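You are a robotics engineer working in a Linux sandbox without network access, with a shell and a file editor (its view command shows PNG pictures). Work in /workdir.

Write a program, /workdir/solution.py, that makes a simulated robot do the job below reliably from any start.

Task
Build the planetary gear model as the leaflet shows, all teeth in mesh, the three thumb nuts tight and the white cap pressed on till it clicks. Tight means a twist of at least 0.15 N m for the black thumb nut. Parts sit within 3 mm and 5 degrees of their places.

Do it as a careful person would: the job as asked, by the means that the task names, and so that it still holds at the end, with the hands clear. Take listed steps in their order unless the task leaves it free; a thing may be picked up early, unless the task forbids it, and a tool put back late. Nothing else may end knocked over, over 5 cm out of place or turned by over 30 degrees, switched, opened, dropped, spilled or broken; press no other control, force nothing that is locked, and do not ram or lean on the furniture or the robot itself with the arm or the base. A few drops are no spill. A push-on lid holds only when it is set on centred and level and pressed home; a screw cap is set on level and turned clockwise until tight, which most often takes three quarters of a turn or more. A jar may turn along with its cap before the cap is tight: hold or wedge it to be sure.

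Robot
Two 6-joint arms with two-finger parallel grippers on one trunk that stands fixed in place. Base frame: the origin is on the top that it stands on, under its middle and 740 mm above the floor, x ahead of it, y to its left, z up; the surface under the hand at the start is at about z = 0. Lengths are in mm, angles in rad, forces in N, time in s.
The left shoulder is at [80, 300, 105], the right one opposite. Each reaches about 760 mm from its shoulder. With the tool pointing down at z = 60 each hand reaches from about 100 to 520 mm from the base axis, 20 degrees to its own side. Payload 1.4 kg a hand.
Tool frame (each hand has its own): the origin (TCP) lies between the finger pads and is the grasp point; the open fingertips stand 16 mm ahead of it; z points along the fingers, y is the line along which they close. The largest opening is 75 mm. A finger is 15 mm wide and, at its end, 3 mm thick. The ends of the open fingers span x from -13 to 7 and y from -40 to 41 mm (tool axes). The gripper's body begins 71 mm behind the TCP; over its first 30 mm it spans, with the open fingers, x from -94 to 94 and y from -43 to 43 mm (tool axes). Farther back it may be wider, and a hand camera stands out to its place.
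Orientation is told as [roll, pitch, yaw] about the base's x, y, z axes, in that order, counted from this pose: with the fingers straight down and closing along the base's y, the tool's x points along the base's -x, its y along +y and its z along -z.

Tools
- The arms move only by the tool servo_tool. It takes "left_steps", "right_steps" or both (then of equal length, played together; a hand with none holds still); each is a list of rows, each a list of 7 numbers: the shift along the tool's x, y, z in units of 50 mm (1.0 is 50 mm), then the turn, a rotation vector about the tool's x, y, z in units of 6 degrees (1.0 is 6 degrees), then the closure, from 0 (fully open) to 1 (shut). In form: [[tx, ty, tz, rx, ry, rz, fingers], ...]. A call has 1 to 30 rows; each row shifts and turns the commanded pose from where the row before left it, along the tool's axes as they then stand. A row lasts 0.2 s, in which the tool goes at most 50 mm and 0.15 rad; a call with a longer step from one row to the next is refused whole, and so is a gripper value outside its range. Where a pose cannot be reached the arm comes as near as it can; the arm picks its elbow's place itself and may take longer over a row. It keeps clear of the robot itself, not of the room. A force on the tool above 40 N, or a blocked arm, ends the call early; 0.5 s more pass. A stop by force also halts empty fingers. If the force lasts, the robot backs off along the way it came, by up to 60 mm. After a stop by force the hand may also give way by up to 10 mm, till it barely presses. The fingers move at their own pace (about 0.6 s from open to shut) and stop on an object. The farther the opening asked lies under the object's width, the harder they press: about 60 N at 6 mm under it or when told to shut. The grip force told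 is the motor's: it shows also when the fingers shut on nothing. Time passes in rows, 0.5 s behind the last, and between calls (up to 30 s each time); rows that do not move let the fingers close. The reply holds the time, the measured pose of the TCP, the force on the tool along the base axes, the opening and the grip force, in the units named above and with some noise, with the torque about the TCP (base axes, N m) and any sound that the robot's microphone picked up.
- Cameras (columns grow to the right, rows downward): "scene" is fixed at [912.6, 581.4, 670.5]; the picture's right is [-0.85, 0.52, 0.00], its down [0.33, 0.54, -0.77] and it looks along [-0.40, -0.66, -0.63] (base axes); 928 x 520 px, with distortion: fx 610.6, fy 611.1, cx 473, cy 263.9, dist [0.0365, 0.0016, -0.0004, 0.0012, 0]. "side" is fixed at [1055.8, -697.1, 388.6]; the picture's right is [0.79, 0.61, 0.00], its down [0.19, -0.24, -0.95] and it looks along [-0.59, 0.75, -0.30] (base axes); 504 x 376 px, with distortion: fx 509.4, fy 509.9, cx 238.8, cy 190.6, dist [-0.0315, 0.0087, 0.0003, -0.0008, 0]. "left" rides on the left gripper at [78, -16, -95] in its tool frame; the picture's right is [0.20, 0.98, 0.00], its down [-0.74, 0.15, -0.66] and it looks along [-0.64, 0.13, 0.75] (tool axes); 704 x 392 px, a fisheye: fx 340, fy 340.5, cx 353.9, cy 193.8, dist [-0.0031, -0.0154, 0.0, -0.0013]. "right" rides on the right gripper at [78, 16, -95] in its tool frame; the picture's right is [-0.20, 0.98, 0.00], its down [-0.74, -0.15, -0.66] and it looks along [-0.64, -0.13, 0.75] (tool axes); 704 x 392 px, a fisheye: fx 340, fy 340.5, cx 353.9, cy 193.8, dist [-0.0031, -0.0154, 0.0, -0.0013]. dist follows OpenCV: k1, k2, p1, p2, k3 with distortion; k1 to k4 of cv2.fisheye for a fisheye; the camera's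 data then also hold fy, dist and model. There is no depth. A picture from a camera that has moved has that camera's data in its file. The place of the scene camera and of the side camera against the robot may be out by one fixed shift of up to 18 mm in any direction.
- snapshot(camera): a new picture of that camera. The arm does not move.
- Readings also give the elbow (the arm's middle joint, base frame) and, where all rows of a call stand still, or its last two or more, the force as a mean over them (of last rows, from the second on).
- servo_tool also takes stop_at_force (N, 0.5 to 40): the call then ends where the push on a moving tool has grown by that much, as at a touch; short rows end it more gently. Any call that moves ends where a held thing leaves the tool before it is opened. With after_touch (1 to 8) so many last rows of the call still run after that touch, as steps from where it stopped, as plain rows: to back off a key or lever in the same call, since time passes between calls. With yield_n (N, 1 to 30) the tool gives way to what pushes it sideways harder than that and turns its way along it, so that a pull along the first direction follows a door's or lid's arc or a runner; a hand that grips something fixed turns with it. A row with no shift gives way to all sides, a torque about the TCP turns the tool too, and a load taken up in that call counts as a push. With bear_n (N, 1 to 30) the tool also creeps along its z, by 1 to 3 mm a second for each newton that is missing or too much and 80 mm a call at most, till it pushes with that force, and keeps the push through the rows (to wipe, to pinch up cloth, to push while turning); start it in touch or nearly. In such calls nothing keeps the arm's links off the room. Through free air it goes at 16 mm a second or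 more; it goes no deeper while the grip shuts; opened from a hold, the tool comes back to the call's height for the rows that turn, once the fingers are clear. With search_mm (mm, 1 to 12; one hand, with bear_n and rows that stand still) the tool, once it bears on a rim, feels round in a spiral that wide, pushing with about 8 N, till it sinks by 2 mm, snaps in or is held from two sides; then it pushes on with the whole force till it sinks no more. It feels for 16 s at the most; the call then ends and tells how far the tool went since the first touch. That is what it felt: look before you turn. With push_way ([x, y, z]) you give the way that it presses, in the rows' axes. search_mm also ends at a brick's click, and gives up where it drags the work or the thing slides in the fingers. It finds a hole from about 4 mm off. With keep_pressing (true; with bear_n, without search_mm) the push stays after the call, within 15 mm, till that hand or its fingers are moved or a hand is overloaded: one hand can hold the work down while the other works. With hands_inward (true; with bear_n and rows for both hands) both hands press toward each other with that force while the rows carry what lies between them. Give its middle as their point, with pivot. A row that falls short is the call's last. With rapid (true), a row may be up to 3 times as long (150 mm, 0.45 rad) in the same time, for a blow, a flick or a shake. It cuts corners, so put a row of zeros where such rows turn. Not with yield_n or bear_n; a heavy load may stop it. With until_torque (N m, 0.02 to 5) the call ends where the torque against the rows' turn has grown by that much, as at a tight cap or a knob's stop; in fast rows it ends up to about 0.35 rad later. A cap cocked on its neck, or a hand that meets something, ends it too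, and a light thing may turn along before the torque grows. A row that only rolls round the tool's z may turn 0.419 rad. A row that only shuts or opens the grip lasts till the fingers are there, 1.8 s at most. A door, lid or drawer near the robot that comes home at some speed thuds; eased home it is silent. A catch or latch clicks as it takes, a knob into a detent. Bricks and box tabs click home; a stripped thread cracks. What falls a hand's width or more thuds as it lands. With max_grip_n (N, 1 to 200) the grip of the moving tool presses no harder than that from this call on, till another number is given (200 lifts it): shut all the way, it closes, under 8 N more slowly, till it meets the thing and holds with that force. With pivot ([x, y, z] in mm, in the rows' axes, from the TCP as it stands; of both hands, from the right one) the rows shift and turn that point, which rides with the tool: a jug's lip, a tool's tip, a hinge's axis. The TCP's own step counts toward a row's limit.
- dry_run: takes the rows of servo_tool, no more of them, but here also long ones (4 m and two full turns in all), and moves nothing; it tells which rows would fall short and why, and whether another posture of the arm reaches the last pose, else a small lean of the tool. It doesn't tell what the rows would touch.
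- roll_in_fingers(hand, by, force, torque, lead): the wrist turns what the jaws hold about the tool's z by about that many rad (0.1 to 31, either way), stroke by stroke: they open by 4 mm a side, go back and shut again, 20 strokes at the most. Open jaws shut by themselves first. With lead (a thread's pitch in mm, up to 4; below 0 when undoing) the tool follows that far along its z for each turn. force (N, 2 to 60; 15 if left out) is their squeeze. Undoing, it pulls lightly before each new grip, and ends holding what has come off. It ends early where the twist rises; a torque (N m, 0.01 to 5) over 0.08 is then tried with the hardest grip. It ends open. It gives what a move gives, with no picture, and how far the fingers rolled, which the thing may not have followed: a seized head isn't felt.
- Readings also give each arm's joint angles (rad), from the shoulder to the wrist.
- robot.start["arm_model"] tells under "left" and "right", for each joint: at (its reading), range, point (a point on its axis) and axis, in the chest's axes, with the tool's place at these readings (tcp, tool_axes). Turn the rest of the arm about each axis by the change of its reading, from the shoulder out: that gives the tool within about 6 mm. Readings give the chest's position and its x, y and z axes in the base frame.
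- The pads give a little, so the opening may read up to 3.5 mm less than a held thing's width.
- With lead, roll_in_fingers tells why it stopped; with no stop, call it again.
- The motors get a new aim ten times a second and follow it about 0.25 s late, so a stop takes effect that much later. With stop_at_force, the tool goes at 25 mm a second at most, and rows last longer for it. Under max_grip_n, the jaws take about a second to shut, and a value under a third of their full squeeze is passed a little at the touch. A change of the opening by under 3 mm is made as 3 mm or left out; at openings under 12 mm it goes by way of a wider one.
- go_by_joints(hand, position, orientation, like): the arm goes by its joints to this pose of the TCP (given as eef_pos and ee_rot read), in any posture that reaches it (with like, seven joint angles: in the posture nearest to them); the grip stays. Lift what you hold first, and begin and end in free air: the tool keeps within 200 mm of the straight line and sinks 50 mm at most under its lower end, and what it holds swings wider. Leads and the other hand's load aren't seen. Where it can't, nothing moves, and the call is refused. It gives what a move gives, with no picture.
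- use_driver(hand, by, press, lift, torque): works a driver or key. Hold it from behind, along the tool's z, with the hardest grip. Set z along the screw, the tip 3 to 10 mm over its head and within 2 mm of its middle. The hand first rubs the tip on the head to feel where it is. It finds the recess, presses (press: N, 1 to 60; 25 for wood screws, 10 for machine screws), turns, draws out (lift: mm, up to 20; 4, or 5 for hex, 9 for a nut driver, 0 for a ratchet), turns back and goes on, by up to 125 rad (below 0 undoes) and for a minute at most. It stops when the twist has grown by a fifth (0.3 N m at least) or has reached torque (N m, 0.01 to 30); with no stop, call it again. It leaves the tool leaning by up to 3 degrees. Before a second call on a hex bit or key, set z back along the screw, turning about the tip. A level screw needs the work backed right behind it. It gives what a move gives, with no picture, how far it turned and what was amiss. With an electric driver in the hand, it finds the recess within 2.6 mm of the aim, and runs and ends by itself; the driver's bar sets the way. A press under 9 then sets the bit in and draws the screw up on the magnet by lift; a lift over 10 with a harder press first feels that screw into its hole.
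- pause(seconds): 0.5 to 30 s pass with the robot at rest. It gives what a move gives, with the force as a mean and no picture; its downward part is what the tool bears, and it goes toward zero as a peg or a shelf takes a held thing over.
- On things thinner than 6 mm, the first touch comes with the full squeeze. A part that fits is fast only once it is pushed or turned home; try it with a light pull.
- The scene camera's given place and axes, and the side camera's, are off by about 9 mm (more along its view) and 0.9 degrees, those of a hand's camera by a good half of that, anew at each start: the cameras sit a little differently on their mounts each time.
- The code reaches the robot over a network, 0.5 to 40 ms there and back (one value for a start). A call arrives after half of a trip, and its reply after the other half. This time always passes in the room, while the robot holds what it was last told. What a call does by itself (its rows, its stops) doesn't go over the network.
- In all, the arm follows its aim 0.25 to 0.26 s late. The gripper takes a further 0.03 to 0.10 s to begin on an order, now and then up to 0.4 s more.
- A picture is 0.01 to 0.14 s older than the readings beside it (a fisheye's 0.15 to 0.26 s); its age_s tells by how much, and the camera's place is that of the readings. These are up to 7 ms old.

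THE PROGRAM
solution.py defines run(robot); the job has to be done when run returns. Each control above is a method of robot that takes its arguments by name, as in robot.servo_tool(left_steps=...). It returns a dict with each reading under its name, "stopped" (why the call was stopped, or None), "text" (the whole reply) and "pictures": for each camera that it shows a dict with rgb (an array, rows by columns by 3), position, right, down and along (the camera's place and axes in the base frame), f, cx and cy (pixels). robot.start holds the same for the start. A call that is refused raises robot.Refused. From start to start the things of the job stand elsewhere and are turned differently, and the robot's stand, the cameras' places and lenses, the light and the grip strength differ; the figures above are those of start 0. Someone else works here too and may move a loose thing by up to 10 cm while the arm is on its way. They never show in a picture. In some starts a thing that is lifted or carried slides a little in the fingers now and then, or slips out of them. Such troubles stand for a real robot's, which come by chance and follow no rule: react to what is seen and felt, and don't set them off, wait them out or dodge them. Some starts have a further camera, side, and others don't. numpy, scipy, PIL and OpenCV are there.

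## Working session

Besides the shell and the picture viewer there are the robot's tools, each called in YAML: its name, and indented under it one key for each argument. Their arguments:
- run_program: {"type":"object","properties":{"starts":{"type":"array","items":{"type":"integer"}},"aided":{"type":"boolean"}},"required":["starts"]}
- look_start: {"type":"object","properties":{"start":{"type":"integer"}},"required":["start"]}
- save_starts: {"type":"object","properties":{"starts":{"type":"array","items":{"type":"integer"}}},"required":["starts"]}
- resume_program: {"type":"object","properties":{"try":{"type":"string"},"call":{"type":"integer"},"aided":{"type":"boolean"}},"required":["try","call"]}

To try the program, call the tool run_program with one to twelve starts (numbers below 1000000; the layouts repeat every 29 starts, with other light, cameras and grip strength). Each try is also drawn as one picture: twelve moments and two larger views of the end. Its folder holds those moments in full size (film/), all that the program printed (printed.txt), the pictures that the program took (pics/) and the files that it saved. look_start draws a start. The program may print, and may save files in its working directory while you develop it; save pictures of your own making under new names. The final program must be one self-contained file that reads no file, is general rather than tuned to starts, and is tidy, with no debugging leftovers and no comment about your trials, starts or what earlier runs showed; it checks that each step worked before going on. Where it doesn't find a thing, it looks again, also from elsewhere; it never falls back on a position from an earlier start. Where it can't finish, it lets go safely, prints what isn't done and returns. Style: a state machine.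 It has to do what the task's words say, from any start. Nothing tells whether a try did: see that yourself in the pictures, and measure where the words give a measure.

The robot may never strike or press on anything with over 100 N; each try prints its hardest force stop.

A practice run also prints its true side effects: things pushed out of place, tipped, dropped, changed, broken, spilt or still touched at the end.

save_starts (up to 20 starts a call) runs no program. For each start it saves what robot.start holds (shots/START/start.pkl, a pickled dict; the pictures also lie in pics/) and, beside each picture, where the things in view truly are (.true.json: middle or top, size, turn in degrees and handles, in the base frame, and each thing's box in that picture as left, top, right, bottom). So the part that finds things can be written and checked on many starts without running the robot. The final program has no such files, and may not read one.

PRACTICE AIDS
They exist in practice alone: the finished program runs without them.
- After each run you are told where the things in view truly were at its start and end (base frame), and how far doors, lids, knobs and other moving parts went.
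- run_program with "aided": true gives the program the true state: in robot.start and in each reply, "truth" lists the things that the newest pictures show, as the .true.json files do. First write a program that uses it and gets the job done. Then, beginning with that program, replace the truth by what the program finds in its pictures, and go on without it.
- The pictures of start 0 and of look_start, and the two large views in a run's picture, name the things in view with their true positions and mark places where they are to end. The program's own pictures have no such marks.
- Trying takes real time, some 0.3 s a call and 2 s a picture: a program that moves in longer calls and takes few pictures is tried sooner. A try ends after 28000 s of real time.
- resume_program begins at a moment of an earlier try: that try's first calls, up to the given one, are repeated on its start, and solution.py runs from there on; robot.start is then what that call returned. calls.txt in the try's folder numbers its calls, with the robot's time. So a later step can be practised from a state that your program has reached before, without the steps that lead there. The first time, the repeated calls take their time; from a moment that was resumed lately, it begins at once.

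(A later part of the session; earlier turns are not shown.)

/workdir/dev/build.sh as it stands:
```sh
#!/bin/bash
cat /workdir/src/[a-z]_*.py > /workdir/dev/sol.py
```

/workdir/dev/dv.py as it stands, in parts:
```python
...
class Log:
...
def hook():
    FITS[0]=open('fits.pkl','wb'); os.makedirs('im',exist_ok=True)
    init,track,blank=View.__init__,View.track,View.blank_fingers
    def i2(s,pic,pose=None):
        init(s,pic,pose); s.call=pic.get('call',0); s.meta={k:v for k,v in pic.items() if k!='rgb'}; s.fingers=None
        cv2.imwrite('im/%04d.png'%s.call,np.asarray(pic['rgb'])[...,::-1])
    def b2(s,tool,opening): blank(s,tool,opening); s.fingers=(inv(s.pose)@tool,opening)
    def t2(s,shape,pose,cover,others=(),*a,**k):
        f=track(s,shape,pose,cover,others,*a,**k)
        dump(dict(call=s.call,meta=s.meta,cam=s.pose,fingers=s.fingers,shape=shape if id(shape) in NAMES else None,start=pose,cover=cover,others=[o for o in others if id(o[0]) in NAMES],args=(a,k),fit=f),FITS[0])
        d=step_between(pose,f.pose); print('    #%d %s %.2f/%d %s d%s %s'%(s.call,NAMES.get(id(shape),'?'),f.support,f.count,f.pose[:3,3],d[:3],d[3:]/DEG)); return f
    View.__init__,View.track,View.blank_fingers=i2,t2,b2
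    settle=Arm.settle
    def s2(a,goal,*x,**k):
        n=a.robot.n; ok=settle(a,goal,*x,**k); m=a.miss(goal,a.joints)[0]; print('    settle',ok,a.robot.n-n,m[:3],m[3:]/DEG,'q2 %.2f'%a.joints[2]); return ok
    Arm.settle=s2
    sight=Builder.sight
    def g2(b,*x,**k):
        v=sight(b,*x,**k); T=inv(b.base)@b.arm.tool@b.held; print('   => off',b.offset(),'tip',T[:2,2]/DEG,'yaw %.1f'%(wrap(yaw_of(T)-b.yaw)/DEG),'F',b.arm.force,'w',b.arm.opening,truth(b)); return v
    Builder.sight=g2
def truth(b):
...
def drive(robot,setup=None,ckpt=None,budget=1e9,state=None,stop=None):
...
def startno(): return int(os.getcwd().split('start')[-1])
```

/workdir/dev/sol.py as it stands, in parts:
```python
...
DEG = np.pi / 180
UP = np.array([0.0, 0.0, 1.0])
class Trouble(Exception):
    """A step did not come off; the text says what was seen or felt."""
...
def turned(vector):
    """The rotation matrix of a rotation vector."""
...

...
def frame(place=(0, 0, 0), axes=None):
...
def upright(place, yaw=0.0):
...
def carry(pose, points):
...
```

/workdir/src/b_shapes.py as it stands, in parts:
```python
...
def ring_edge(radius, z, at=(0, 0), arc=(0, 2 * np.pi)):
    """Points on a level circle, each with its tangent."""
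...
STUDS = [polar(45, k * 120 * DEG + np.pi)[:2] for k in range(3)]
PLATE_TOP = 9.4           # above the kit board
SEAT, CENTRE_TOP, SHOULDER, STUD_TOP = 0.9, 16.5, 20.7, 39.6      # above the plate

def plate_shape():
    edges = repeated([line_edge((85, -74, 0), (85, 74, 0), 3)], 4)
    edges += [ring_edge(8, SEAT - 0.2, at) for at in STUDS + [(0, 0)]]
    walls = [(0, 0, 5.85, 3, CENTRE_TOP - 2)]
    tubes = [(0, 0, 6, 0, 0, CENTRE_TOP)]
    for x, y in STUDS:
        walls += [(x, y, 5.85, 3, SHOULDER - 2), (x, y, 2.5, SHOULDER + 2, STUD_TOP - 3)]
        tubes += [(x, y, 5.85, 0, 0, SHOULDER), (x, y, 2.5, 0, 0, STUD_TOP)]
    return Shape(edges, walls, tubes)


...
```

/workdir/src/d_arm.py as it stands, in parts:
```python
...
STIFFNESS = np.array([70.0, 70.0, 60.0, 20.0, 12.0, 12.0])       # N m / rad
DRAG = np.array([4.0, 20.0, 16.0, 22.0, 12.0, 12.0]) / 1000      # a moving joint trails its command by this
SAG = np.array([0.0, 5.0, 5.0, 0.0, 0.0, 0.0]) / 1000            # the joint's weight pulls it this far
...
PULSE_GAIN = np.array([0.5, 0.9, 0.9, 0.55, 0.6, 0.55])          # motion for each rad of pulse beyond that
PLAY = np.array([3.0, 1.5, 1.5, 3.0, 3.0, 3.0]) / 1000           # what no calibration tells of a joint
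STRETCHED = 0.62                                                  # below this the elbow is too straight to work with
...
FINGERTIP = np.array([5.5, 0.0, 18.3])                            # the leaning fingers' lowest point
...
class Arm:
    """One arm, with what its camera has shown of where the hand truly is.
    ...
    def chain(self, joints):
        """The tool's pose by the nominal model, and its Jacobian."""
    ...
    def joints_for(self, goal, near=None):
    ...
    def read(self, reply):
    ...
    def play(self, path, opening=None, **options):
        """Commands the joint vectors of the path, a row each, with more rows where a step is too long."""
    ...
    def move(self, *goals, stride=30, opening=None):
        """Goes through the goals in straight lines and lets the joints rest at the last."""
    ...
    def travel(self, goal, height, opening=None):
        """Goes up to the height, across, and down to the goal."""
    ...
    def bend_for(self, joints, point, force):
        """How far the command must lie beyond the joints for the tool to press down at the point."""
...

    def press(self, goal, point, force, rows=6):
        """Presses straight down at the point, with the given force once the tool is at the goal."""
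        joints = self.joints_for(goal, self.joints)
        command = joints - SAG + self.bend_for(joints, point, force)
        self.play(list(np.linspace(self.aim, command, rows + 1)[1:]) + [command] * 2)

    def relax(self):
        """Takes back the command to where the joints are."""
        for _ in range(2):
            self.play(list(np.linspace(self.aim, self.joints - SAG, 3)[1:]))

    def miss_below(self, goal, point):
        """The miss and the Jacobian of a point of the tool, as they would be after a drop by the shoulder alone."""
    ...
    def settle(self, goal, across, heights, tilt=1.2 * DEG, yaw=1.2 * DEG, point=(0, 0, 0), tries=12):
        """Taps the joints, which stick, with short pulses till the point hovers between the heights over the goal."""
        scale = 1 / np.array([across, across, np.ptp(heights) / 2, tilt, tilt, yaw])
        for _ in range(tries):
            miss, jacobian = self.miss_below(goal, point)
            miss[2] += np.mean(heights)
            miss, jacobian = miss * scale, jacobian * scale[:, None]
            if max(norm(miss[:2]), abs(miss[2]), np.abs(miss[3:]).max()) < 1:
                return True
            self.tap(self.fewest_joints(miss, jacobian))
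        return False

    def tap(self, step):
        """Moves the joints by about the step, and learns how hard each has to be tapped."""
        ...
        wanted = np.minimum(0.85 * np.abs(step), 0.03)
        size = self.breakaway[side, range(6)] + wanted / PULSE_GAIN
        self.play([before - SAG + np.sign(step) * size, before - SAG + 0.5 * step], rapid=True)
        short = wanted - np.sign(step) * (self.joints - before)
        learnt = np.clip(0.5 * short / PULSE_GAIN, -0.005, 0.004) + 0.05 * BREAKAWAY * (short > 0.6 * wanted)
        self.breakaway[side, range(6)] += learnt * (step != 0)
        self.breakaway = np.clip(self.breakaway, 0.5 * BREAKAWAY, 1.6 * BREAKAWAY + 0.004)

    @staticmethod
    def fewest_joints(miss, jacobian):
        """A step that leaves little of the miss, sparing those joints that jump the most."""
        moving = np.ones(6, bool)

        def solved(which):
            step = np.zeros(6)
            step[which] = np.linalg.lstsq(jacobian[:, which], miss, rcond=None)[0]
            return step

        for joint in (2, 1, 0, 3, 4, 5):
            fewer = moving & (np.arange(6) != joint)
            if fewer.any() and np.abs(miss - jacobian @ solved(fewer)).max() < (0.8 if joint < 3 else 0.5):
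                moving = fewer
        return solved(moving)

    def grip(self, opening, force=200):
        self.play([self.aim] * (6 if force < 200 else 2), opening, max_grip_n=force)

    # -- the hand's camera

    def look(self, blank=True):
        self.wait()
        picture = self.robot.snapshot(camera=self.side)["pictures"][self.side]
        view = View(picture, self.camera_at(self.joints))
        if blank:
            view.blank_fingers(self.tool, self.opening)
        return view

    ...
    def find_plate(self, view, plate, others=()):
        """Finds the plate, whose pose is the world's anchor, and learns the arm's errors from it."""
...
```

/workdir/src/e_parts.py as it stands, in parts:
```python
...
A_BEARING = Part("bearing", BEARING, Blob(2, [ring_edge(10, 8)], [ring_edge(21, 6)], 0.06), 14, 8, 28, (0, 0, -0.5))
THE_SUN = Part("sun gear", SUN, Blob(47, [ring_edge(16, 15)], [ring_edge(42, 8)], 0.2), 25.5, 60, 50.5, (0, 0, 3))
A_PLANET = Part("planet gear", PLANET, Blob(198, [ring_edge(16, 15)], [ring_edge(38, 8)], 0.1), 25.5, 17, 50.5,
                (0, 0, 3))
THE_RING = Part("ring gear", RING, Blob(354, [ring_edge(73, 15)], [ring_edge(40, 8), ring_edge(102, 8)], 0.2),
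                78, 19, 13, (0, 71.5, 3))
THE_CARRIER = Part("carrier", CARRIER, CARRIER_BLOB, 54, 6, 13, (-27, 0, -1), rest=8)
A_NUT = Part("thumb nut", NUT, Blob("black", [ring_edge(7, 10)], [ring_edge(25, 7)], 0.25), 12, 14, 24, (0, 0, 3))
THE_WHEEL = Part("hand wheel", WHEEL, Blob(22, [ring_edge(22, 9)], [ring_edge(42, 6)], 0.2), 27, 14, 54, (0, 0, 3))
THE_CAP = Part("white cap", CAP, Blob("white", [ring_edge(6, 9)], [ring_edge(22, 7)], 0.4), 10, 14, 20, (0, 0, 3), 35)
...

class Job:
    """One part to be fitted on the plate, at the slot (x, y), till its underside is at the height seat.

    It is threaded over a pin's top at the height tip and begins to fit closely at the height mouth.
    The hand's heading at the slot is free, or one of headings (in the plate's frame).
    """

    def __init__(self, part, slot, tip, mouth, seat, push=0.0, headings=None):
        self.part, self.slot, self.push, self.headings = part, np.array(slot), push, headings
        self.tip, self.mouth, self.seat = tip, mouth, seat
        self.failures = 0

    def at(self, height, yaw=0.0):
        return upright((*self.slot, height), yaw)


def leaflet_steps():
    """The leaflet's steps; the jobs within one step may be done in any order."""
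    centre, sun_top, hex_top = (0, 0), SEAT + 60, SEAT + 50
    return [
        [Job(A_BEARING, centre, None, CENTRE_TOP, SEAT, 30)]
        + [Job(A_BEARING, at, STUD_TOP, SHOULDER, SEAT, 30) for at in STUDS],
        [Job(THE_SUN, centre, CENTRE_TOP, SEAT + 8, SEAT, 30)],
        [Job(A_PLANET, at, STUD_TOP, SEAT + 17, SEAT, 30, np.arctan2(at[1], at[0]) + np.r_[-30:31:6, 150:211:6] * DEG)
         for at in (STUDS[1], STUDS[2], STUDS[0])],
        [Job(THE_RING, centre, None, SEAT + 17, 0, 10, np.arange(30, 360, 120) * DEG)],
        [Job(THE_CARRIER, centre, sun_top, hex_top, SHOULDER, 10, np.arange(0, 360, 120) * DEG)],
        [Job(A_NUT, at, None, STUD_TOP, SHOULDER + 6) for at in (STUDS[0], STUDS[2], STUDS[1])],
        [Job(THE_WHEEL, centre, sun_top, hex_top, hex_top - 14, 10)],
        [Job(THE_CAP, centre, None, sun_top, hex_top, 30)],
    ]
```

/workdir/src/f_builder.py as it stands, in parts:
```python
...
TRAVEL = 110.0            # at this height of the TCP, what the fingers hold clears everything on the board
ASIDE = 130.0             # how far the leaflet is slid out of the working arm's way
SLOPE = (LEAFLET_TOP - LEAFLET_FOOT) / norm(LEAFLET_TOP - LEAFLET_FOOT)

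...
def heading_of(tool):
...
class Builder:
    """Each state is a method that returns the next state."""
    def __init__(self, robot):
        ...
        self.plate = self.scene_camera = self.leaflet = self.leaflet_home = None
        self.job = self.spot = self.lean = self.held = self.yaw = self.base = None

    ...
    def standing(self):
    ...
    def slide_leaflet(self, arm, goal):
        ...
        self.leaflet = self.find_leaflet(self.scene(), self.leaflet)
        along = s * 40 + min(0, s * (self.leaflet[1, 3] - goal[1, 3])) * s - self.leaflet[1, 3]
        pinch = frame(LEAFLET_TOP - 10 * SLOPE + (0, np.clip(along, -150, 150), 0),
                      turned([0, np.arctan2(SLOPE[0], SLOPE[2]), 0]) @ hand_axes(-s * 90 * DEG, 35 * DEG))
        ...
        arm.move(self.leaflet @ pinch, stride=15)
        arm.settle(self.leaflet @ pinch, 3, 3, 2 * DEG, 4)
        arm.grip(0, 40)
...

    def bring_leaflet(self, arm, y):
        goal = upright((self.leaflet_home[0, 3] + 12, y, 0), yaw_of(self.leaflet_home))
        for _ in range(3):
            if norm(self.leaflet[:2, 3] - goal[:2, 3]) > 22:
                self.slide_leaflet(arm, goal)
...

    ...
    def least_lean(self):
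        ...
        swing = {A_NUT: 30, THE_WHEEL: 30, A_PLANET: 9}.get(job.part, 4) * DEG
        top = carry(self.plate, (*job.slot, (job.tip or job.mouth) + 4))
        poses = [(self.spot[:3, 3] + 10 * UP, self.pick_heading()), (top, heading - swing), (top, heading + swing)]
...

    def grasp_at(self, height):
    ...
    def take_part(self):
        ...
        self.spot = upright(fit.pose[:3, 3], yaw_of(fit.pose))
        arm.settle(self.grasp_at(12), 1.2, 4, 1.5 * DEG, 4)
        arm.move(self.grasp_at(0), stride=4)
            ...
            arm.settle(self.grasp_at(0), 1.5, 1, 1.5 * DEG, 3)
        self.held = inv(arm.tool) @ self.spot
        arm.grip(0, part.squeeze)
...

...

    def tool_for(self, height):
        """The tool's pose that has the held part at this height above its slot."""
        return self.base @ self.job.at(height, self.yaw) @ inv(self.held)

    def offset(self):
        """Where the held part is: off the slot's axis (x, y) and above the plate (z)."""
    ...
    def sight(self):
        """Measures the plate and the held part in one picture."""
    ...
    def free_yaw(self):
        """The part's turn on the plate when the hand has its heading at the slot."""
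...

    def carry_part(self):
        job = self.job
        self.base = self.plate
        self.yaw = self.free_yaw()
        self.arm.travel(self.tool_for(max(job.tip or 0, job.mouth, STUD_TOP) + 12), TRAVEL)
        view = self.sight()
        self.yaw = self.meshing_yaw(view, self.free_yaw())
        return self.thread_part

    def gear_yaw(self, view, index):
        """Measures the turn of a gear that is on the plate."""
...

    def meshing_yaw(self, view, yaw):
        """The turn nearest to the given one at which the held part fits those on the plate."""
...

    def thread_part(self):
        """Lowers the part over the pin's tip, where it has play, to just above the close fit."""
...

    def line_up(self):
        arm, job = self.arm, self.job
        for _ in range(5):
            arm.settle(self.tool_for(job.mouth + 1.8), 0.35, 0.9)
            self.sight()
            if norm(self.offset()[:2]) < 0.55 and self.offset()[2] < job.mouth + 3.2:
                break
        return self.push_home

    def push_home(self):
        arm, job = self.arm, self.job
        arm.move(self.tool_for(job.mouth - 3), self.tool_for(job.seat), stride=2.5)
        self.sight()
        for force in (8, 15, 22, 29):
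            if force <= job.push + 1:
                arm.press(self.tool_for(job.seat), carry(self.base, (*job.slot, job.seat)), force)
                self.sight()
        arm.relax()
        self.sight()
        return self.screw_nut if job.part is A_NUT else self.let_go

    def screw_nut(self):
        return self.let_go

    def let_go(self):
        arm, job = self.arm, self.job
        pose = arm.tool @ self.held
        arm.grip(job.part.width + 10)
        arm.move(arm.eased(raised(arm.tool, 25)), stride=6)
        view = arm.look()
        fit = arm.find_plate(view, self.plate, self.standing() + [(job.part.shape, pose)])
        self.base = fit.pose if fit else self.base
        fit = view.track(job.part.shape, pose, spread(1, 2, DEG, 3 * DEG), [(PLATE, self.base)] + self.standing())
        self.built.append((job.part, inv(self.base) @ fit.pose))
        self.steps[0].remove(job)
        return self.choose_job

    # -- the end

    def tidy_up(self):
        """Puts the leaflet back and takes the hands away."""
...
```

```bash
cd /workdir; python - <<'EOF'
p='src/d_arm.py'; s=open(p).read()
a=s.index('    @staticmethod\n    def fewest_joints'); b=s.index('    def grip(self')
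s=s[:a]+'''    @staticmethod
    def likeliest_step(miss, jacobian):
        """The step, of as few joints as may be, that most likely leaves each part of the miss under one."""
        def solved(moving):
            step = np.zeros(6)
            step[moving] = np.linalg.lstsq(jacobian[:, moving], miss, rcond=None)[0]
            return step

        def risk(step):
            doubt = np.hypot(norm(jacobian * (SCATTER * (step != 0) + 0.15 * np.abs(step)), axis=1), 0.15)
            left = np.maximum(np.abs(miss - jacobian @ step) - 0.7, 0)
            return np.sum(0.5 * (left / doubt) ** 2 + np.log1p(doubt ** 2) / 2 + left)

        return min((solved((choice >> np.arange(6)) % 2 == 1) for choice in range(1, 64)), key=risk)

    def lower(self, depth, force):
        """Lowers the tool by the shoulder alone, which keeps it on its line, and leans on what it meets."""
        rest, lever = self.joints - SAG, -self.chain(self.joints)[1][2, 1]
        leads = np.linspace(DRAG[1], 1.5 * DRAG[1] + depth / lever + force * lever / 1000 / STIFFNESS[1], 6)
        self.play([rest + lead * np.eye(6)[1] for lead in (*leads, leads[-1])])

'''+s[b:]
s=s.replace("self.tap(self.fewest_joints(miss, jacobian))","self.tap(self.likeliest_step(miss, jacobian))")
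s=s.replace("PLAY = np","SCATTER = np.array([1.2, 4.0, 8.0, 2.2, 2.0, 1.5]) / 1000         # how much the motion of one pulse varies\nPLAY = np")
s=s.replace("DRAG = np.array([4.0, 20.0, 16.0, 22.0, 12.0, 12.0])","DRAG = np.array([6.0, 22.0, 18.0, 21.0, 16.0, 12.0])")
a=s.index('    def press(self'); b=s.index('    def relax(self')
s=s[:a]+'''    def press(self, goal, point, force):
        """Presses straight down at the point, with the given force once the tool is at the goal."""
        joints = self.joints_for(goal, self.joints)
        command = joints - SAG + self.bend_for(joints, point, force)
        try:
            self.play(list(np.linspace(self.aim, command, 9)[1:]) + [command] * 4)
        except Trouble:
            pass                    # a hard press ends as a blocked arm
        self.relax()

'''+s[b:]
open(p,'w').write(s)

p='src/e_parts.py'; s=open(p).read()
a=s.index('class Job:')
s=s[:a]+'''class Job:
    """One part to be fitted on the plate, at the slot (x, y), till its underside is at the height seat.

    On its way down it passes gates: (height, play) where it meets a pin's tip, a shoulder or teeth.
    The hand's heading at the slot is free, or one of headings (in the plate's frame).
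    """

    def __init__(self, part, slot, gates, seat, pushes, twist=5 * DEG, headings=None):
        self.part, self.slot, self.gates, self.seat = part, np.array(slot), gates, seat
        self.pushes, self.twist, self.headings = pushes, twist, headings
        self.failures = 0

    def at(self, height, yaw=0.0):
        return upright((*self.slot, height), yaw)


def leaflet_steps():
    """The leaflet's steps; the jobs within one step may be done in any order."""
    centre, firm, light = (0, 0), (22, 24, 32, 38), (6, 12, 22)
    bearing_top, gear_top, hex_top, shaft_top = SEAT + 8, SEAT + 17, SEAT + 50, SEAT + 60
    return [
        [Job(A_BEARING, centre, [(CENTRE_TOP, 0.4)], SEAT, firm)]
        + [Job(A_BEARING, at, [(STUD_TOP, 1.5), (SHOULDER, 0.4)], SEAT, firm) for at in STUDS],
        [Job(THE_SUN, centre, [(CENTRE_TOP, 1.0), (bearing_top, 0.4)], SEAT, light + firm)],
        [Job(A_PLANET, at, [(STUD_TOP, 1.5), (gear_top, 0.4), (bearing_top, 0.4)], SEAT, light + firm, 1.2 * DEG,
             np.arctan2(at[1], at[0]) + np.r_[-30:31:6, 150:211:6] * DEG) for at in (STUDS[1], STUDS[2], STUDS[0])],
        [Job(THE_RING, centre, [(gear_top, 0.5)], 0, light, 0.5 * DEG, np.arange(30, 360, 120) * DEG)],
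        [Job(THE_CARRIER, centre, [(shaft_top, 1.5), (hex_top, 0.4), (STUD_TOP, 0.4)], SHOULDER, light, 0.5 * DEG,
             np.arange(0, 360, 120) * DEG)],
        [Job(A_NUT, at, [(STUD_TOP, 0.6)], STUD_TOP - 7, light[:1]) for at in (STUDS[0], STUDS[2], STUDS[1])],
        [Job(THE_WHEEL, centre, [(shaft_top, 1.0), (hex_top, 0.4)], hex_top - 14, light, 2 * DEG)],
        [Job(THE_CAP, centre, [(shaft_top, 0.4)], hex_top, firm)],
    ]


'''
open(p,'w').write(s)

p='src/b_shapes.py'; s=open(p).read()
s=s.replace("SEAT, CENTRE_TOP, SHOULDER, STUD_TOP = 0.9,","SEAT, CENTRE_TOP, SHOULDER, STUD_TOP = 1.7,").replace("ring_edge(8, SEAT - 0.2, at)","ring_edge(8, 0.7, at)")
open(p,'w').write(s)

p='src/f_builder.py'; s=open(p).read()
s=s.replace('''        along = s * 40 + min(0, s * (self.leaflet[1, 3] - goal[1, 3])) * s - self.leaflet[1, 3]
''','''        way = np.clip(goal[1, 3] - self.leaflet[1, 3], -STROKE, STROKE)
        goal = frame((0, self.leaflet[1, 3] + way - goal[1, 3], 0)) @ goal
        along = s * 35 - way / 2 - self.leaflet[1, 3]
''')
s=s.replace("SLOPE = (","STROKE = 155.0            # the longest slide with one pinch\nSLOPE = (")
s=s.replace("arm.settle(self.leaflet @ pinch, 3, 3, 2 * DEG, 4)","arm.settle(self.leaflet @ pinch, 3, (-3, 3), 2 * DEG, 2 * DEG, tries=4)")
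s=s.replace("        for _ in range(3):\n            if norm(self.leaflet","        for _ in range(4):\n            if norm(self.leaflet")
s=s.replace("(job.tip or job.mouth) + 4","job.gates[0][0] + 4")
a=s.index("        arm.settle(self.grasp_at(12)"); b=s.index("        self.held = inv(arm.tool) @ self.spot")
s=s[:a]+'''        arm.move(self.grasp_at(6), stride=4)
        if part.hold[2] > 0 or part.rest:
            arm.settle(self.grasp_at(0), 1.2, (-1, 1), yaw=2 * DEG, point=FINGERTIP)
        else:
            arm.settle(self.grasp_at(0), 1.2, (1, 7), yaw=2 * DEG, point=FINGERTIP)
            arm.lower(1 - arm.miss(self.grasp_at(0), arm.joints)[0][2], 1)
'''+s[b:]
a=s.index("    def carry_part(self)"); b=s.index("    def gear_yaw(self")
s=s[:a]+'''    def carry_part(self):
        self.base = self.plate
        self.yaw = self.free_yaw()
        self.arm.travel(self.tool_for(max(self.job.gates[0][0], STUD_TOP) + 14), TRAVEL)
        view = self.sight()
        self.yaw = self.meshing_yaw(view, self.free_yaw())
        self.gate, self.misses = 0, 0
        return self.line_up

'''+s[b:]
a=s.index("    def thread_part(self)"); b=s.index("    def screw_nut(self")
s=s[:a]+'''    def line_up(self):
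        """Brings the part to hover just over the next gate, by sight."""
        arm, (height, play) = self.arm, self.job.gates[self.gate]
        if self.offset()[2] > height + 13:
            arm.move(self.tool_for(height + 7), stride=5)
            self.sight()
        feel = FEELS[self.misses % len(FEELS)]
        aside = frame(turned(heading_of(arm.tool) * UP) @ (*feel[:2], 0))
        for _ in range(4):
            goal = aside @ self.tool_for(height, feel[2] * self.job.twist)
            arm.settle(goal, play, (1, 4 + 2 * play), yaw=self.job.twist, point=self.held[:3, 3])
            if play > 0.9:
                break
            self.sight()
            miss = arm.miss_below(aside @ self.tool_for(height), self.held[:3, 3])[0]
            if norm(miss[:2]) < play + 0.2:
                break
        return self.pass_gate

    def pass_gate(self):
        """Lowers the part with a light push; where it stays on top, it is tried again a little to one side."""
        arm, height = self.arm, self.job.gates[self.gate][0]
        arm.lower(self.offset()[2] - height + 3, 3)
        arm.relax()
        self.sight()
        if self.offset()[2] > height - 1.8:
            self.misses += 1
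            if self.misses >= len(FEELS):
                raise Trouble(f"the {self.job.part.name} does not go on")
            return self.line_up
        self.gate, self.misses = sum(self.offset()[2] < level - 1.8 for level, _ in self.job.gates), 0
        return self.line_up if self.gate < len(self.job.gates) else self.push_home

    def push_home(self):
        arm, job = self.arm, self.job
        for force in job.pushes:
            arm.press(self.tool_for(job.seat), carry(self.base, (*job.slot, job.seat)), force)
            self.sight()
            if self.offset()[2] < job.seat + 1:
                break
        return self.screw_nut if job.part is A_NUT else self.let_go

'''+s[b:]
s=s.replace('''    def tool_for(self, height):
        """The tool's pose that has the held part at this height above its slot."""
        return self.base @ self.job.at(height, self.yaw) @ inv(self.held)''','''    def tool_for(self, height, turn=0.0):
        """The tool's pose that has the held part at this height above its slot."""
        return self.base @ self.job.at(height, self.yaw + turn) @ inv(self.held)''')
s=s.replace("STROKE = 155","FEELS = [(0, 0, 0), (0, 0, 0), (-1, 0, 0), (1, 0, 0), (0, 0, 1.5), (0, 0, -1.5), (-2, 0, 0), (2, 0, 0), (0, 1, 0), (0, -1, 0)]\nSTROKE = 155")
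s=s.replace("self.job = self.spot = self.lean","self.gate = self.misses = 0\n        self.job = self.spot = self.lean")
open(p,'w').write(s)

p='dev/dv.py'; s=open(p).read()
a=s.index("    def s2(a,goal"); b=s.index("    Arm.settle=s2")
s=s[:a]+"""    def s2(a,goal,*x,**k):
        n=a.robot.n; ok=settle(a,goal,*x,**k); m=a.miss_below(goal,k.get('point',np.zeros(3)))[0]; print('    settle',ok,a.robot.n-n,m[:3],m[3:]/DEG,'q2 %.2f'%a.joints[2]); return ok
"""+s[b:]
s=s.replace("print('   => off',b.offset(),","print('   => %d off'%b.robot.n,b.offset(),")
open(p,'w').write(s)
EOF
dev/build.sh
cat > solution.py <<'EOF'
import sys; sys.path.insert(0,'/workdir/dev')
from dv import *
def screw_nut(b):
    a=b.arm; z=b.job.seat-1.5; half=35*DEG; fix=np.zeros(6)
    def arc(t0,t1): return [b.tool_for(z,t) for t in np.linspace(t0,t1,10)[1:]]
    for k in range(24):
        a.move(*arc(half if k else 0,-half),stride=40); m=a.miss(b.tool_for(z,-half),a.joints)[0]; print('   turned',k,m[:3],m[3:]/DEG,'M',a.moment,'F',a.force,'w',a.opening)
        if k%2==0:
            v=a.look(); f=a.find_plate(v,b.plate,b.standing()); b.base=f.pose if f else b.base; print('   ',truth(b))
        a.grip(32); a.move(*arc(-half,half),stride=40); m=a.miss(b.tool_for(z,half),a.joints)[0]; print('   back',m[:3],m[3:]/DEG)
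        a.settle(b.tool_for(z,half),2,(-2,2),2*DEG,4*DEG,point=b.held[:3,3]); a.grip(0,20)
    return b.let_go
Builder.screw_nut=screw_nut
def run(robot):
    n=startno()
    def setup(b):
        S=b.steps
        if n==1: b.steps=[S[4],S[5][:1]]
        if n==2: b.steps=[S[0][:1],S[1],S[6],S[7]]
        if n in(2,):
            f=Builder.take_stock
            def take_stock(s):
                t=s.steps; s.steps=leaflet_steps(); r=f(s); s.steps=t; s.loose=[(p,T) for p,T in s.loose if T[1,3]>0]; return r
            Builder.take_stock=take_stock
    drive(robot,setup,budget=2400)
EOF
cat > dev/lg.sh <<'EOF'
#!/bin/bash
# lg.sh RUN fromcall tocall [all]
grep -v '^ *$' /workdir/runs/$1/printed.txt | awk -v a=$2 -v b=$3 '/^## /{n=$2} n>=a&&n<=b' | if [ -z "$4" ]; then grep -v '^    #'; else cat; fi | sed 's/ base \[460. -20.  34.\]//; s/  */ /g' | cut -c1-170
EOF
chmod +x dev/lg.sh
```

```text
(no output)
```

run_program:
  starts: [0,1,2]
  aided: true

```text
start 0: the program ran to its end; ended at 871 s after 735 calls; force stops 0; side effects: none; picture: runs/019_start0/film.png
truly, at the start (base frame, mm): sealed bearing middle [555.0, 125.0, 13.0], turned 90.0 degrees; sealed bearing middle [555.0, -240.0, 13.0], turned 90.0 degrees; sealed bearing middle [555.0, -300.0, 13.0], turned 90.0 degrees; sealed bearing middle [555.0, -360.0, 13.0], turned 90.0 degrees; sun gear middle [375.0, 135.0, 39.0], turned 90.0 degrees; planet gear middle [370.0, -170.0, 18.0], turned 90.0 degrees; planet gear middle [455.0, -170.0, 18.0], turned 90.0 degrees; planet gear middle [540.0, -170.0, 18.0], turned 90.0 degrees; ring gear middle [415.0, -312.0, 19.0], turned 90.0 degrees; planet carrier middle [394.0, 275.0, 20.0], turned 90.0 degrees; hand wheel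 middle [470.0, 140.0, 16.0], turned 90.0 degrees; black thumb nut middle [555.0, 195.0, 16.0], turned 90.0 degrees; black thumb nut middle [555.0, 255.0, 16.0], turned 90.0 degrees; black thumb nut middle [555.0, 315.0, 16.0], turned 90.0 degrees; shaft cap middle [495.0, 235.0, 16.0], turned 90.0 degrees; gear model base middle [460.0, -20.0, 34.0], turned 90.0 degrees
truly, at the end (base frame, mm): sealed bearing middle [483.0, 20.0, 24.0], turned 80.0 degrees; sealed bearing middle [415.0, -20.0, 24.0], turned 120.0 degrees; sealed bearing middle [483.0, -58.0, 24.0], turned 118.0 degrees; sealed bearing middle [460.0, -20.0, 24.0], turned 132.0 degrees; sun gear middle [460.0, -19.0, 51.0], turned 91.0 degrees; planet gear middle [370.0, -170.0, 18.0], turned 90.0 degrees; planet gear middle [483.0, -59.0, 30.0], turned 43.0 degrees; planet gear middle [482.0, 20.0, 30.0], turned 112.0 degrees; ring gear middle [415.0, -312.0, 19.0], turned 90.0 degrees; planet carrier middle [394.0, 275.0, 20.0], turned 90.0 degrees; hand wheel middle [470.0, 140.0, 16.0], turned 90.0 degrees; black thumb nut middle [555.0, 195.0, 16.0], turned 90.0 degrees; black thumb nut middle [555.0, 255.0, 16.0], turned 90.0 degrees; black thumb nut middle [555.0, 315.0, 16.0], turned 90.0 degrees; shaft cap middle [495.0, 235.0, 16.0], turned 90.0 degrees; gear model base middle [460.0, -20.0, 34.0], turned 90.0 degrees
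2.83] tip [-1.05 -0.63] yaw 0.2 F [-2.5 -1.2  0.2] w 49.4 TRUE [-0.5   1.03] z 1.6 yaw 112.0 tilt 1 base [460. -20.  34.]
## 729 let_go planet gear [22.5  38.97] t=862 real=2391
    #733 PLATE 0.85/149 [449.47 -38.69  18.59] d[0.73 1.51 0.19] [ 0.27 -0.09  0.07]
    #733 PLANET 0.83/143 [471.27   0.96  21.5 ] d[-0.    0.05  0.11] [ 0.07  0.48 -0.18]
## 733 choose_job planet gear [22.5  38.97] t=866 real=2397
## 733 find_part planet gear [-45.   0.] t=866 real=2397
                                             ~~^^
  File "/workdir/dev/sol.py", line 1052, in find_part
    view = arm.look()
  File "/workdir/dev/sol.py", line 726, in look
    picture = self.robot.snapshot(camera=self.side)["pictures"][self.side]
              ~~~~~~~~~~~~~~~~~~~^^^^^^^^^^^^^^^^^^
  File "/workdir/dev/dv.py", line 32, in f
    if time.time()-s.t0>s.budget: raise SystemError('dev budget')
                                  ^^^^^^^^^^^^^^^^^^^^^^^^^^^^^^^
SystemError: dev budget

END call 735 t=870 real=2401

start 1: the program ran to its end; ended at 695 s after 466 calls; force stops 0; side effects: none; picture: runs/019_start1/film.png
truly, at the start (base frame, mm): sealed bearing middle [555.0, 125.0, 13.0], turned 90.0 degrees; sealed bearing middle [555.0, -240.0, 13.0], turned 90.0 degrees; sealed bearing middle [555.0, -300.0, 13.0], turned 90.0 degrees; sealed bearing middle [555.0, -360.0, 13.0], turned 90.0 degrees; sun gear middle [375.0, 135.0, 39.0], turned 90.0 degrees; planet gear middle [370.0, -170.0, 18.0], turned 90.0 degrees; planet gear middle [455.0, -170.0, 18.0], turned 90.0 degrees; planet gear middle [540.0, -170.0, 18.0], turned 90.0 degrees; ring gear middle [415.0, -312.0, 19.0], turned 90.0 degrees; planet carrier middle [394.0, 275.0, 20.0], turned 90.0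 degrees; hand wheel middle [470.0, 140.0, 16.0], turned 90.0 degrees; black thumb nut middle [555.0, 195.0, 16.0], turned 90.0 degrees; black thumb nut middle [555.0, 255.0, 16.0], turned 90.0 degrees; black thumb nut middle [555.0, 315.0, 16.0], turned 90.0 degrees; shaft cap middle [495.0, 235.0, 16.0], turned 90.0 degrees; gear model base middle [460.0, -20.0, 34.0], turned 90.0 degrees
truly, at the end (base frame, mm): sealed bearing middle [555.0, 125.0, 13.0], turned 90.0 degrees; sealed bearing middle [555.0, -240.0, 13.0], turned 90.0 degrees; sealed bearing middle [555.0, -300.0, 13.0], turned 90.0 degrees; sealed bearing middle [555.0, -360.0, 13.0], turned 90.0 degrees; sun gear middle [375.0, 135.0, 39.0], turned 90.0 degrees; planet gear middle [370.0, -170.0, 18.0], turned 90.0 degrees; planet gear middle [455.0, -170.0, 18.0], turned 90.0 degrees; planet gear middle [540.0, -170.0, 18.0], turned 90.0 degrees; ring gear middle [415.0, -312.0, 19.0], turned 90.0 degrees; planet carrier middle [448.0, -20.0, 42.0], turned 90.0 degrees; hand wheel middle [470.0, 140.0, 16.0], turned 90.0 degrees; black thumb nut middle [414.0, -20.0, 53.0], turned -106.0 degrees; black thumb nut middle [555.0, 255.0, 16.0], turned 90.0 degrees; black thumb nut middle [555.0, 315.0, 16.0], turned 90.0 degrees; shaft cap middle [495.0, 235.0, 16.0], turned 90.0 degrees
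 0.55 -0.01]
    settle True 1 [-1.05  0.09 -1.69] [-0.05  0.02 -0.01] q2 1.07
   turned 23 [-0.52  1.57 -1.27] [-0.07  0.94 -1.54] M [-0.05  0.01  0.08] F [-5.2  2.8 -0.1] w 22.8
   back [-1.89  0.64 -4.61] [ 0.4   0.63 -0.03]
    settle True 1 [-1.55  0.66  1.18] [ 0.13  0.13 -0.01] q2 1.07
## 447 let_go thumb nut [-45.   0.] t=660 real=1720
    #451 PLATE 0.84/308 [451.68 -37.77  17.49] d[-0.71 -0.87 -0.91] [ 0.08  0.11 -0.11]
    #451 NUT 0.70/91 [407.74 -37.34  45.48] d[ 0.23 -0.38 -3.61] [-0.12 -0.15 -0.  ]
## 451 choose_job thumb nut [-45.   0.] t=664 real=1726
## 451 tidy_up thumb nut [-45.   0.] t=664 real=1726
    #455 LEAFLET 1.00/288 [ 299.05 -130.54   -4.15] d[-2.85 -2.69 -4.15] [-0.65 -1.08  0.01]
    settle True 0 [ 1.41  0.71 -0.72] [-0.66  0.07 -0.77] q2 1.66
    #459 LEAFLET 0.98/288 [ 300.22 -130.23   -4.19] d[-1.68 -2.34 -4.19] [-0.65 -0.85 -0.1 ]
    #465 LEAFLET 0.97/288 [289.49 -38.45  -5.33] d[-9.   -2.82 -5.33] [-0.57 -1.04 -1.43]
END call 466 t=695 real=1760

start 2: the program ran to its end; ended at 476 s after 446 calls; force stops 0; side effects: pg wheel is still touched; picture: runs/019_start2/film.png
truly, at the start (base frame, mm): sealed bearing middle [555.0, 125.0, 13.0], turned 90.0 degrees; sealed bearing middle [555.0, -240.0, 13.0], turned 90.0 degrees; sealed bearing middle [555.0, -300.0, 13.0], turned 90.0 degrees; sealed bearing middle [555.0, -360.0, 13.0], turned 90.0 degrees; sun gear middle [375.0, 135.0, 39.0], turned 90.0 degrees; planet gear middle [370.0, -170.0, 18.0], turned 90.0 degrees; planet gear middle [455.0, -170.0, 18.0], turned 90.0 degrees; planet gear middle [540.0, -170.0, 18.0], turned 90.0 degrees; ring gear middle [415.0, -312.0, 19.0], turned 90.0 degrees; planet carrier middle [394.0, 275.0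, 20.0], turned 90.0 degrees; hand wheel middle [470.0, 140.0, 16.0], turned 90.0 degrees; black thumb nut middle [555.0, 195.0, 16.0], turned 90.0 degrees; black thumb nut middle [555.0, 255.0, 16.0], turned 90.0 degrees; black thumb nut middle [555.0, 315.0, 16.0], turned 90.0 degrees; shaft cap middle [495.0, 235.0, 16.0], turned 90.0 degrees; gear model base middle [460.0, -20.0, 34.0], turned 90.0 degrees
truly, at the end (base frame, mm): sealed bearing middle [460.0, -20.0, 24.0], turned 72.0 degrees; sealed bearing middle [555.0, -240.0, 13.0], turned 90.0 degrees; sealed bearing middle [555.0, -300.0, 13.0], turned 90.0 degrees; sealed bearing middle [555.0, -360.0, 13.0], turned 90.0 degrees; sun gear middle [460.0, -21.0, 51.0], turned 82.0 degrees; planet gear middle [370.0, -170.0, 18.0], turned 90.0 degrees; planet gear middle [455.0, -170.0, 18.0], turned 90.0 degrees; planet gear middle [540.0, -170.0, 18.0], turned 90.0 degrees; ring gear middle [415.0, -312.0, 19.0], turned 90.0 degrees; planet carrier middle [394.0, 275.0, 20.0], turned 90.0 degrees; hand wheel middle [461.0, -21.0, 79.0], turned 104.0 degrees; black thumb nut middle [555.0, 195.0, 16.0], turned 90.0 degrees; black thumb nut middle [555.0, 255.0, 16.0], turned 90.0 degrees; black thumb nut middle [555.0, 315.0, 16.0], turned 90.0 degrees; shaft cap middle [495.0, 235.0, 16.0], turned 90.0 degrees; gear model base middle [460.0, -20.0, 34.0], turned 90.0 degrees
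2 -0.06  0.15]
    #441 WHEEL 0.71/279 [438.95 -34.52  74.49] d[-0.35 -0.05  0.22] [0.12 0.3  0.14]
   => 441 off [-0.37 -1.06 56.03] tip [ 0.74 -0.8 ] yaw 1.1 F [-1.6  1.8 -1.3] w 52.4 TRUE [ 0. -2.] z 53.6 yaw 104.0 tilt 2 base [460. -20.  34.]
## 441 pass_gate hand wheel [0 0] t=471 real=1318
    #446 PLATE 0.82/224 [438.79 -34.46  18.55] d[ 0.14 -0.4   0.15] [ 0.04 -0.03  0.12]
    #446 WHEEL 0.70/279 [438.88 -34.87  72.95] d[-0.    0.03  0.  ] [ 0.11 -0.01  0.04]
   => 446 off [ 0.13 -0.38 54.4 ] tip [ 0.7 -1.1] yaw 1.1 F [-5.   4.7 -3.4] w 52.4 TRUE [ 1. -1.] z 51.6 yaw 104.0 tilt 2 base [460. -20.  34.]
Traceback (most recent call last):
  File "/workdir/dev/dv.py", line 84, in drive
    st=b.advance(st) if hasattr(b,'advance') else st()
                                                  ~~^^
  File "/workdir/dev/sol.py", line 1177, in pass_gate
    raise Trouble(f"the {self.job.part.name} does not go on")
sol.Trouble: the hand wheel does not go on

END call 446 t=476 real=1338
```

```bash
cd /workdir; ls; wc -l src/*.py dev/*.py solution.py; cat solution.py; cat dev/lg.sh dev/build.sh
```

```text
dev
pics
runs
shots
solution.py
src
start0
    86 src/a_geometry.py
   163 src/b_shapes.py
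   214 src/c_vision.py
   305 src/d_arm.py
    67 src/e_parts.py
   378 src/f_builder.py
    30 dev/ba.py
    28 dev/cam.py
    24 dev/drift.py
    89 dev/dv.py
    48 dev/ex.py
    28 dev/fing.py
    26 dev/fing2.py
   112 dev/fit.py
    30 dev/kfit.py
    19 dev/kid.py
    43 dev/kin.py
    43 dev/lab.py
    21 dev/lag.py
    41 dev/leaf1.py
    19 dev/mast.py
    17 dev/ov.py
     4 dev/pl.py
    13 dev/plot.py
    27 dev/pul.py
    10 dev/seq.py
  1213 dev/sol.py
    26 dev/sv.py
    12 dev/view.py
    12 dev/zoom.py
    25 solution.py
  3173 total
import sys; sys.path.insert(0,'/workdir/dev')
from dv import *
def screw_nut(b):
    a=b.arm; z=b.job.seat-1.5; half=35*DEG; fix=np.zeros(6)
    def arc(t0,t1): return [b.tool_for(z,t) for t in np.linspace(t0,t1,10)[1:]]
    for k in range(24):
        a.move(*arc(half if k else 0,-half),stride=40); m=a.miss(b.tool_for(z,-half),a.joints)[0]; print('   turned',k,m[:3],m[3:]/DEG,'M',a.moment,'F',a.force,'w',a.opening)
        if k%2==0:
            v=a.look(); f=a.find_plate(v,b.plate,b.standing()); b.base=f.pose if f else b.base; print('   ',truth(b))
        a.grip(32); a.move(*arc(-half,half),stride=40); m=a.miss(b.tool_for(z,half),a.joints)[0]; print('   back',m[:3],m[3:]/DEG)
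        a.settle(b.tool_for(z,half),2,(-2,2),2*DEG,4*DEG,point=b.held[:3,3]); a.grip(0,20)
    return b.let_go
Builder.screw_nut=screw_nut
def run(robot):
    n=startno()
    def setup(b):
        S=b.steps
        if n==1: b.steps=[S[4],S[5][:1]]
        if n==2: b.steps=[S[0][:1],S[1],S[6],S[7]]
        if n in(2,):
            f=Builder.take_stock
            def take_stock(s):
                t=s.steps; s.steps=leaflet_steps(); r=f(s); s.steps=t; s.loose=[(p,T) for p,T in s.loose if T[1,3]>0]; return r
            Builder.take_stock=take_stock
    drive(robot,setup,budget=2400)
#!/bin/bash
# lg.sh RUN fromcall tocall [all]
grep -v '^ *$' /workdir/runs/$1/printed.txt | awk -v a=$2 -v b=$3 '/^## /{n=$2} n>=a&&n<=b' | if [ -z "$4" ]; then grep -v '^    #'; else cat; fi | sed 's/ base \[460. -20.  34.\]//; s/  */ /g' | cut -c1-170
#!/bin/bash
cat /workdir/src/[a-z]_*.py > /workdir/dev/sol.py
```

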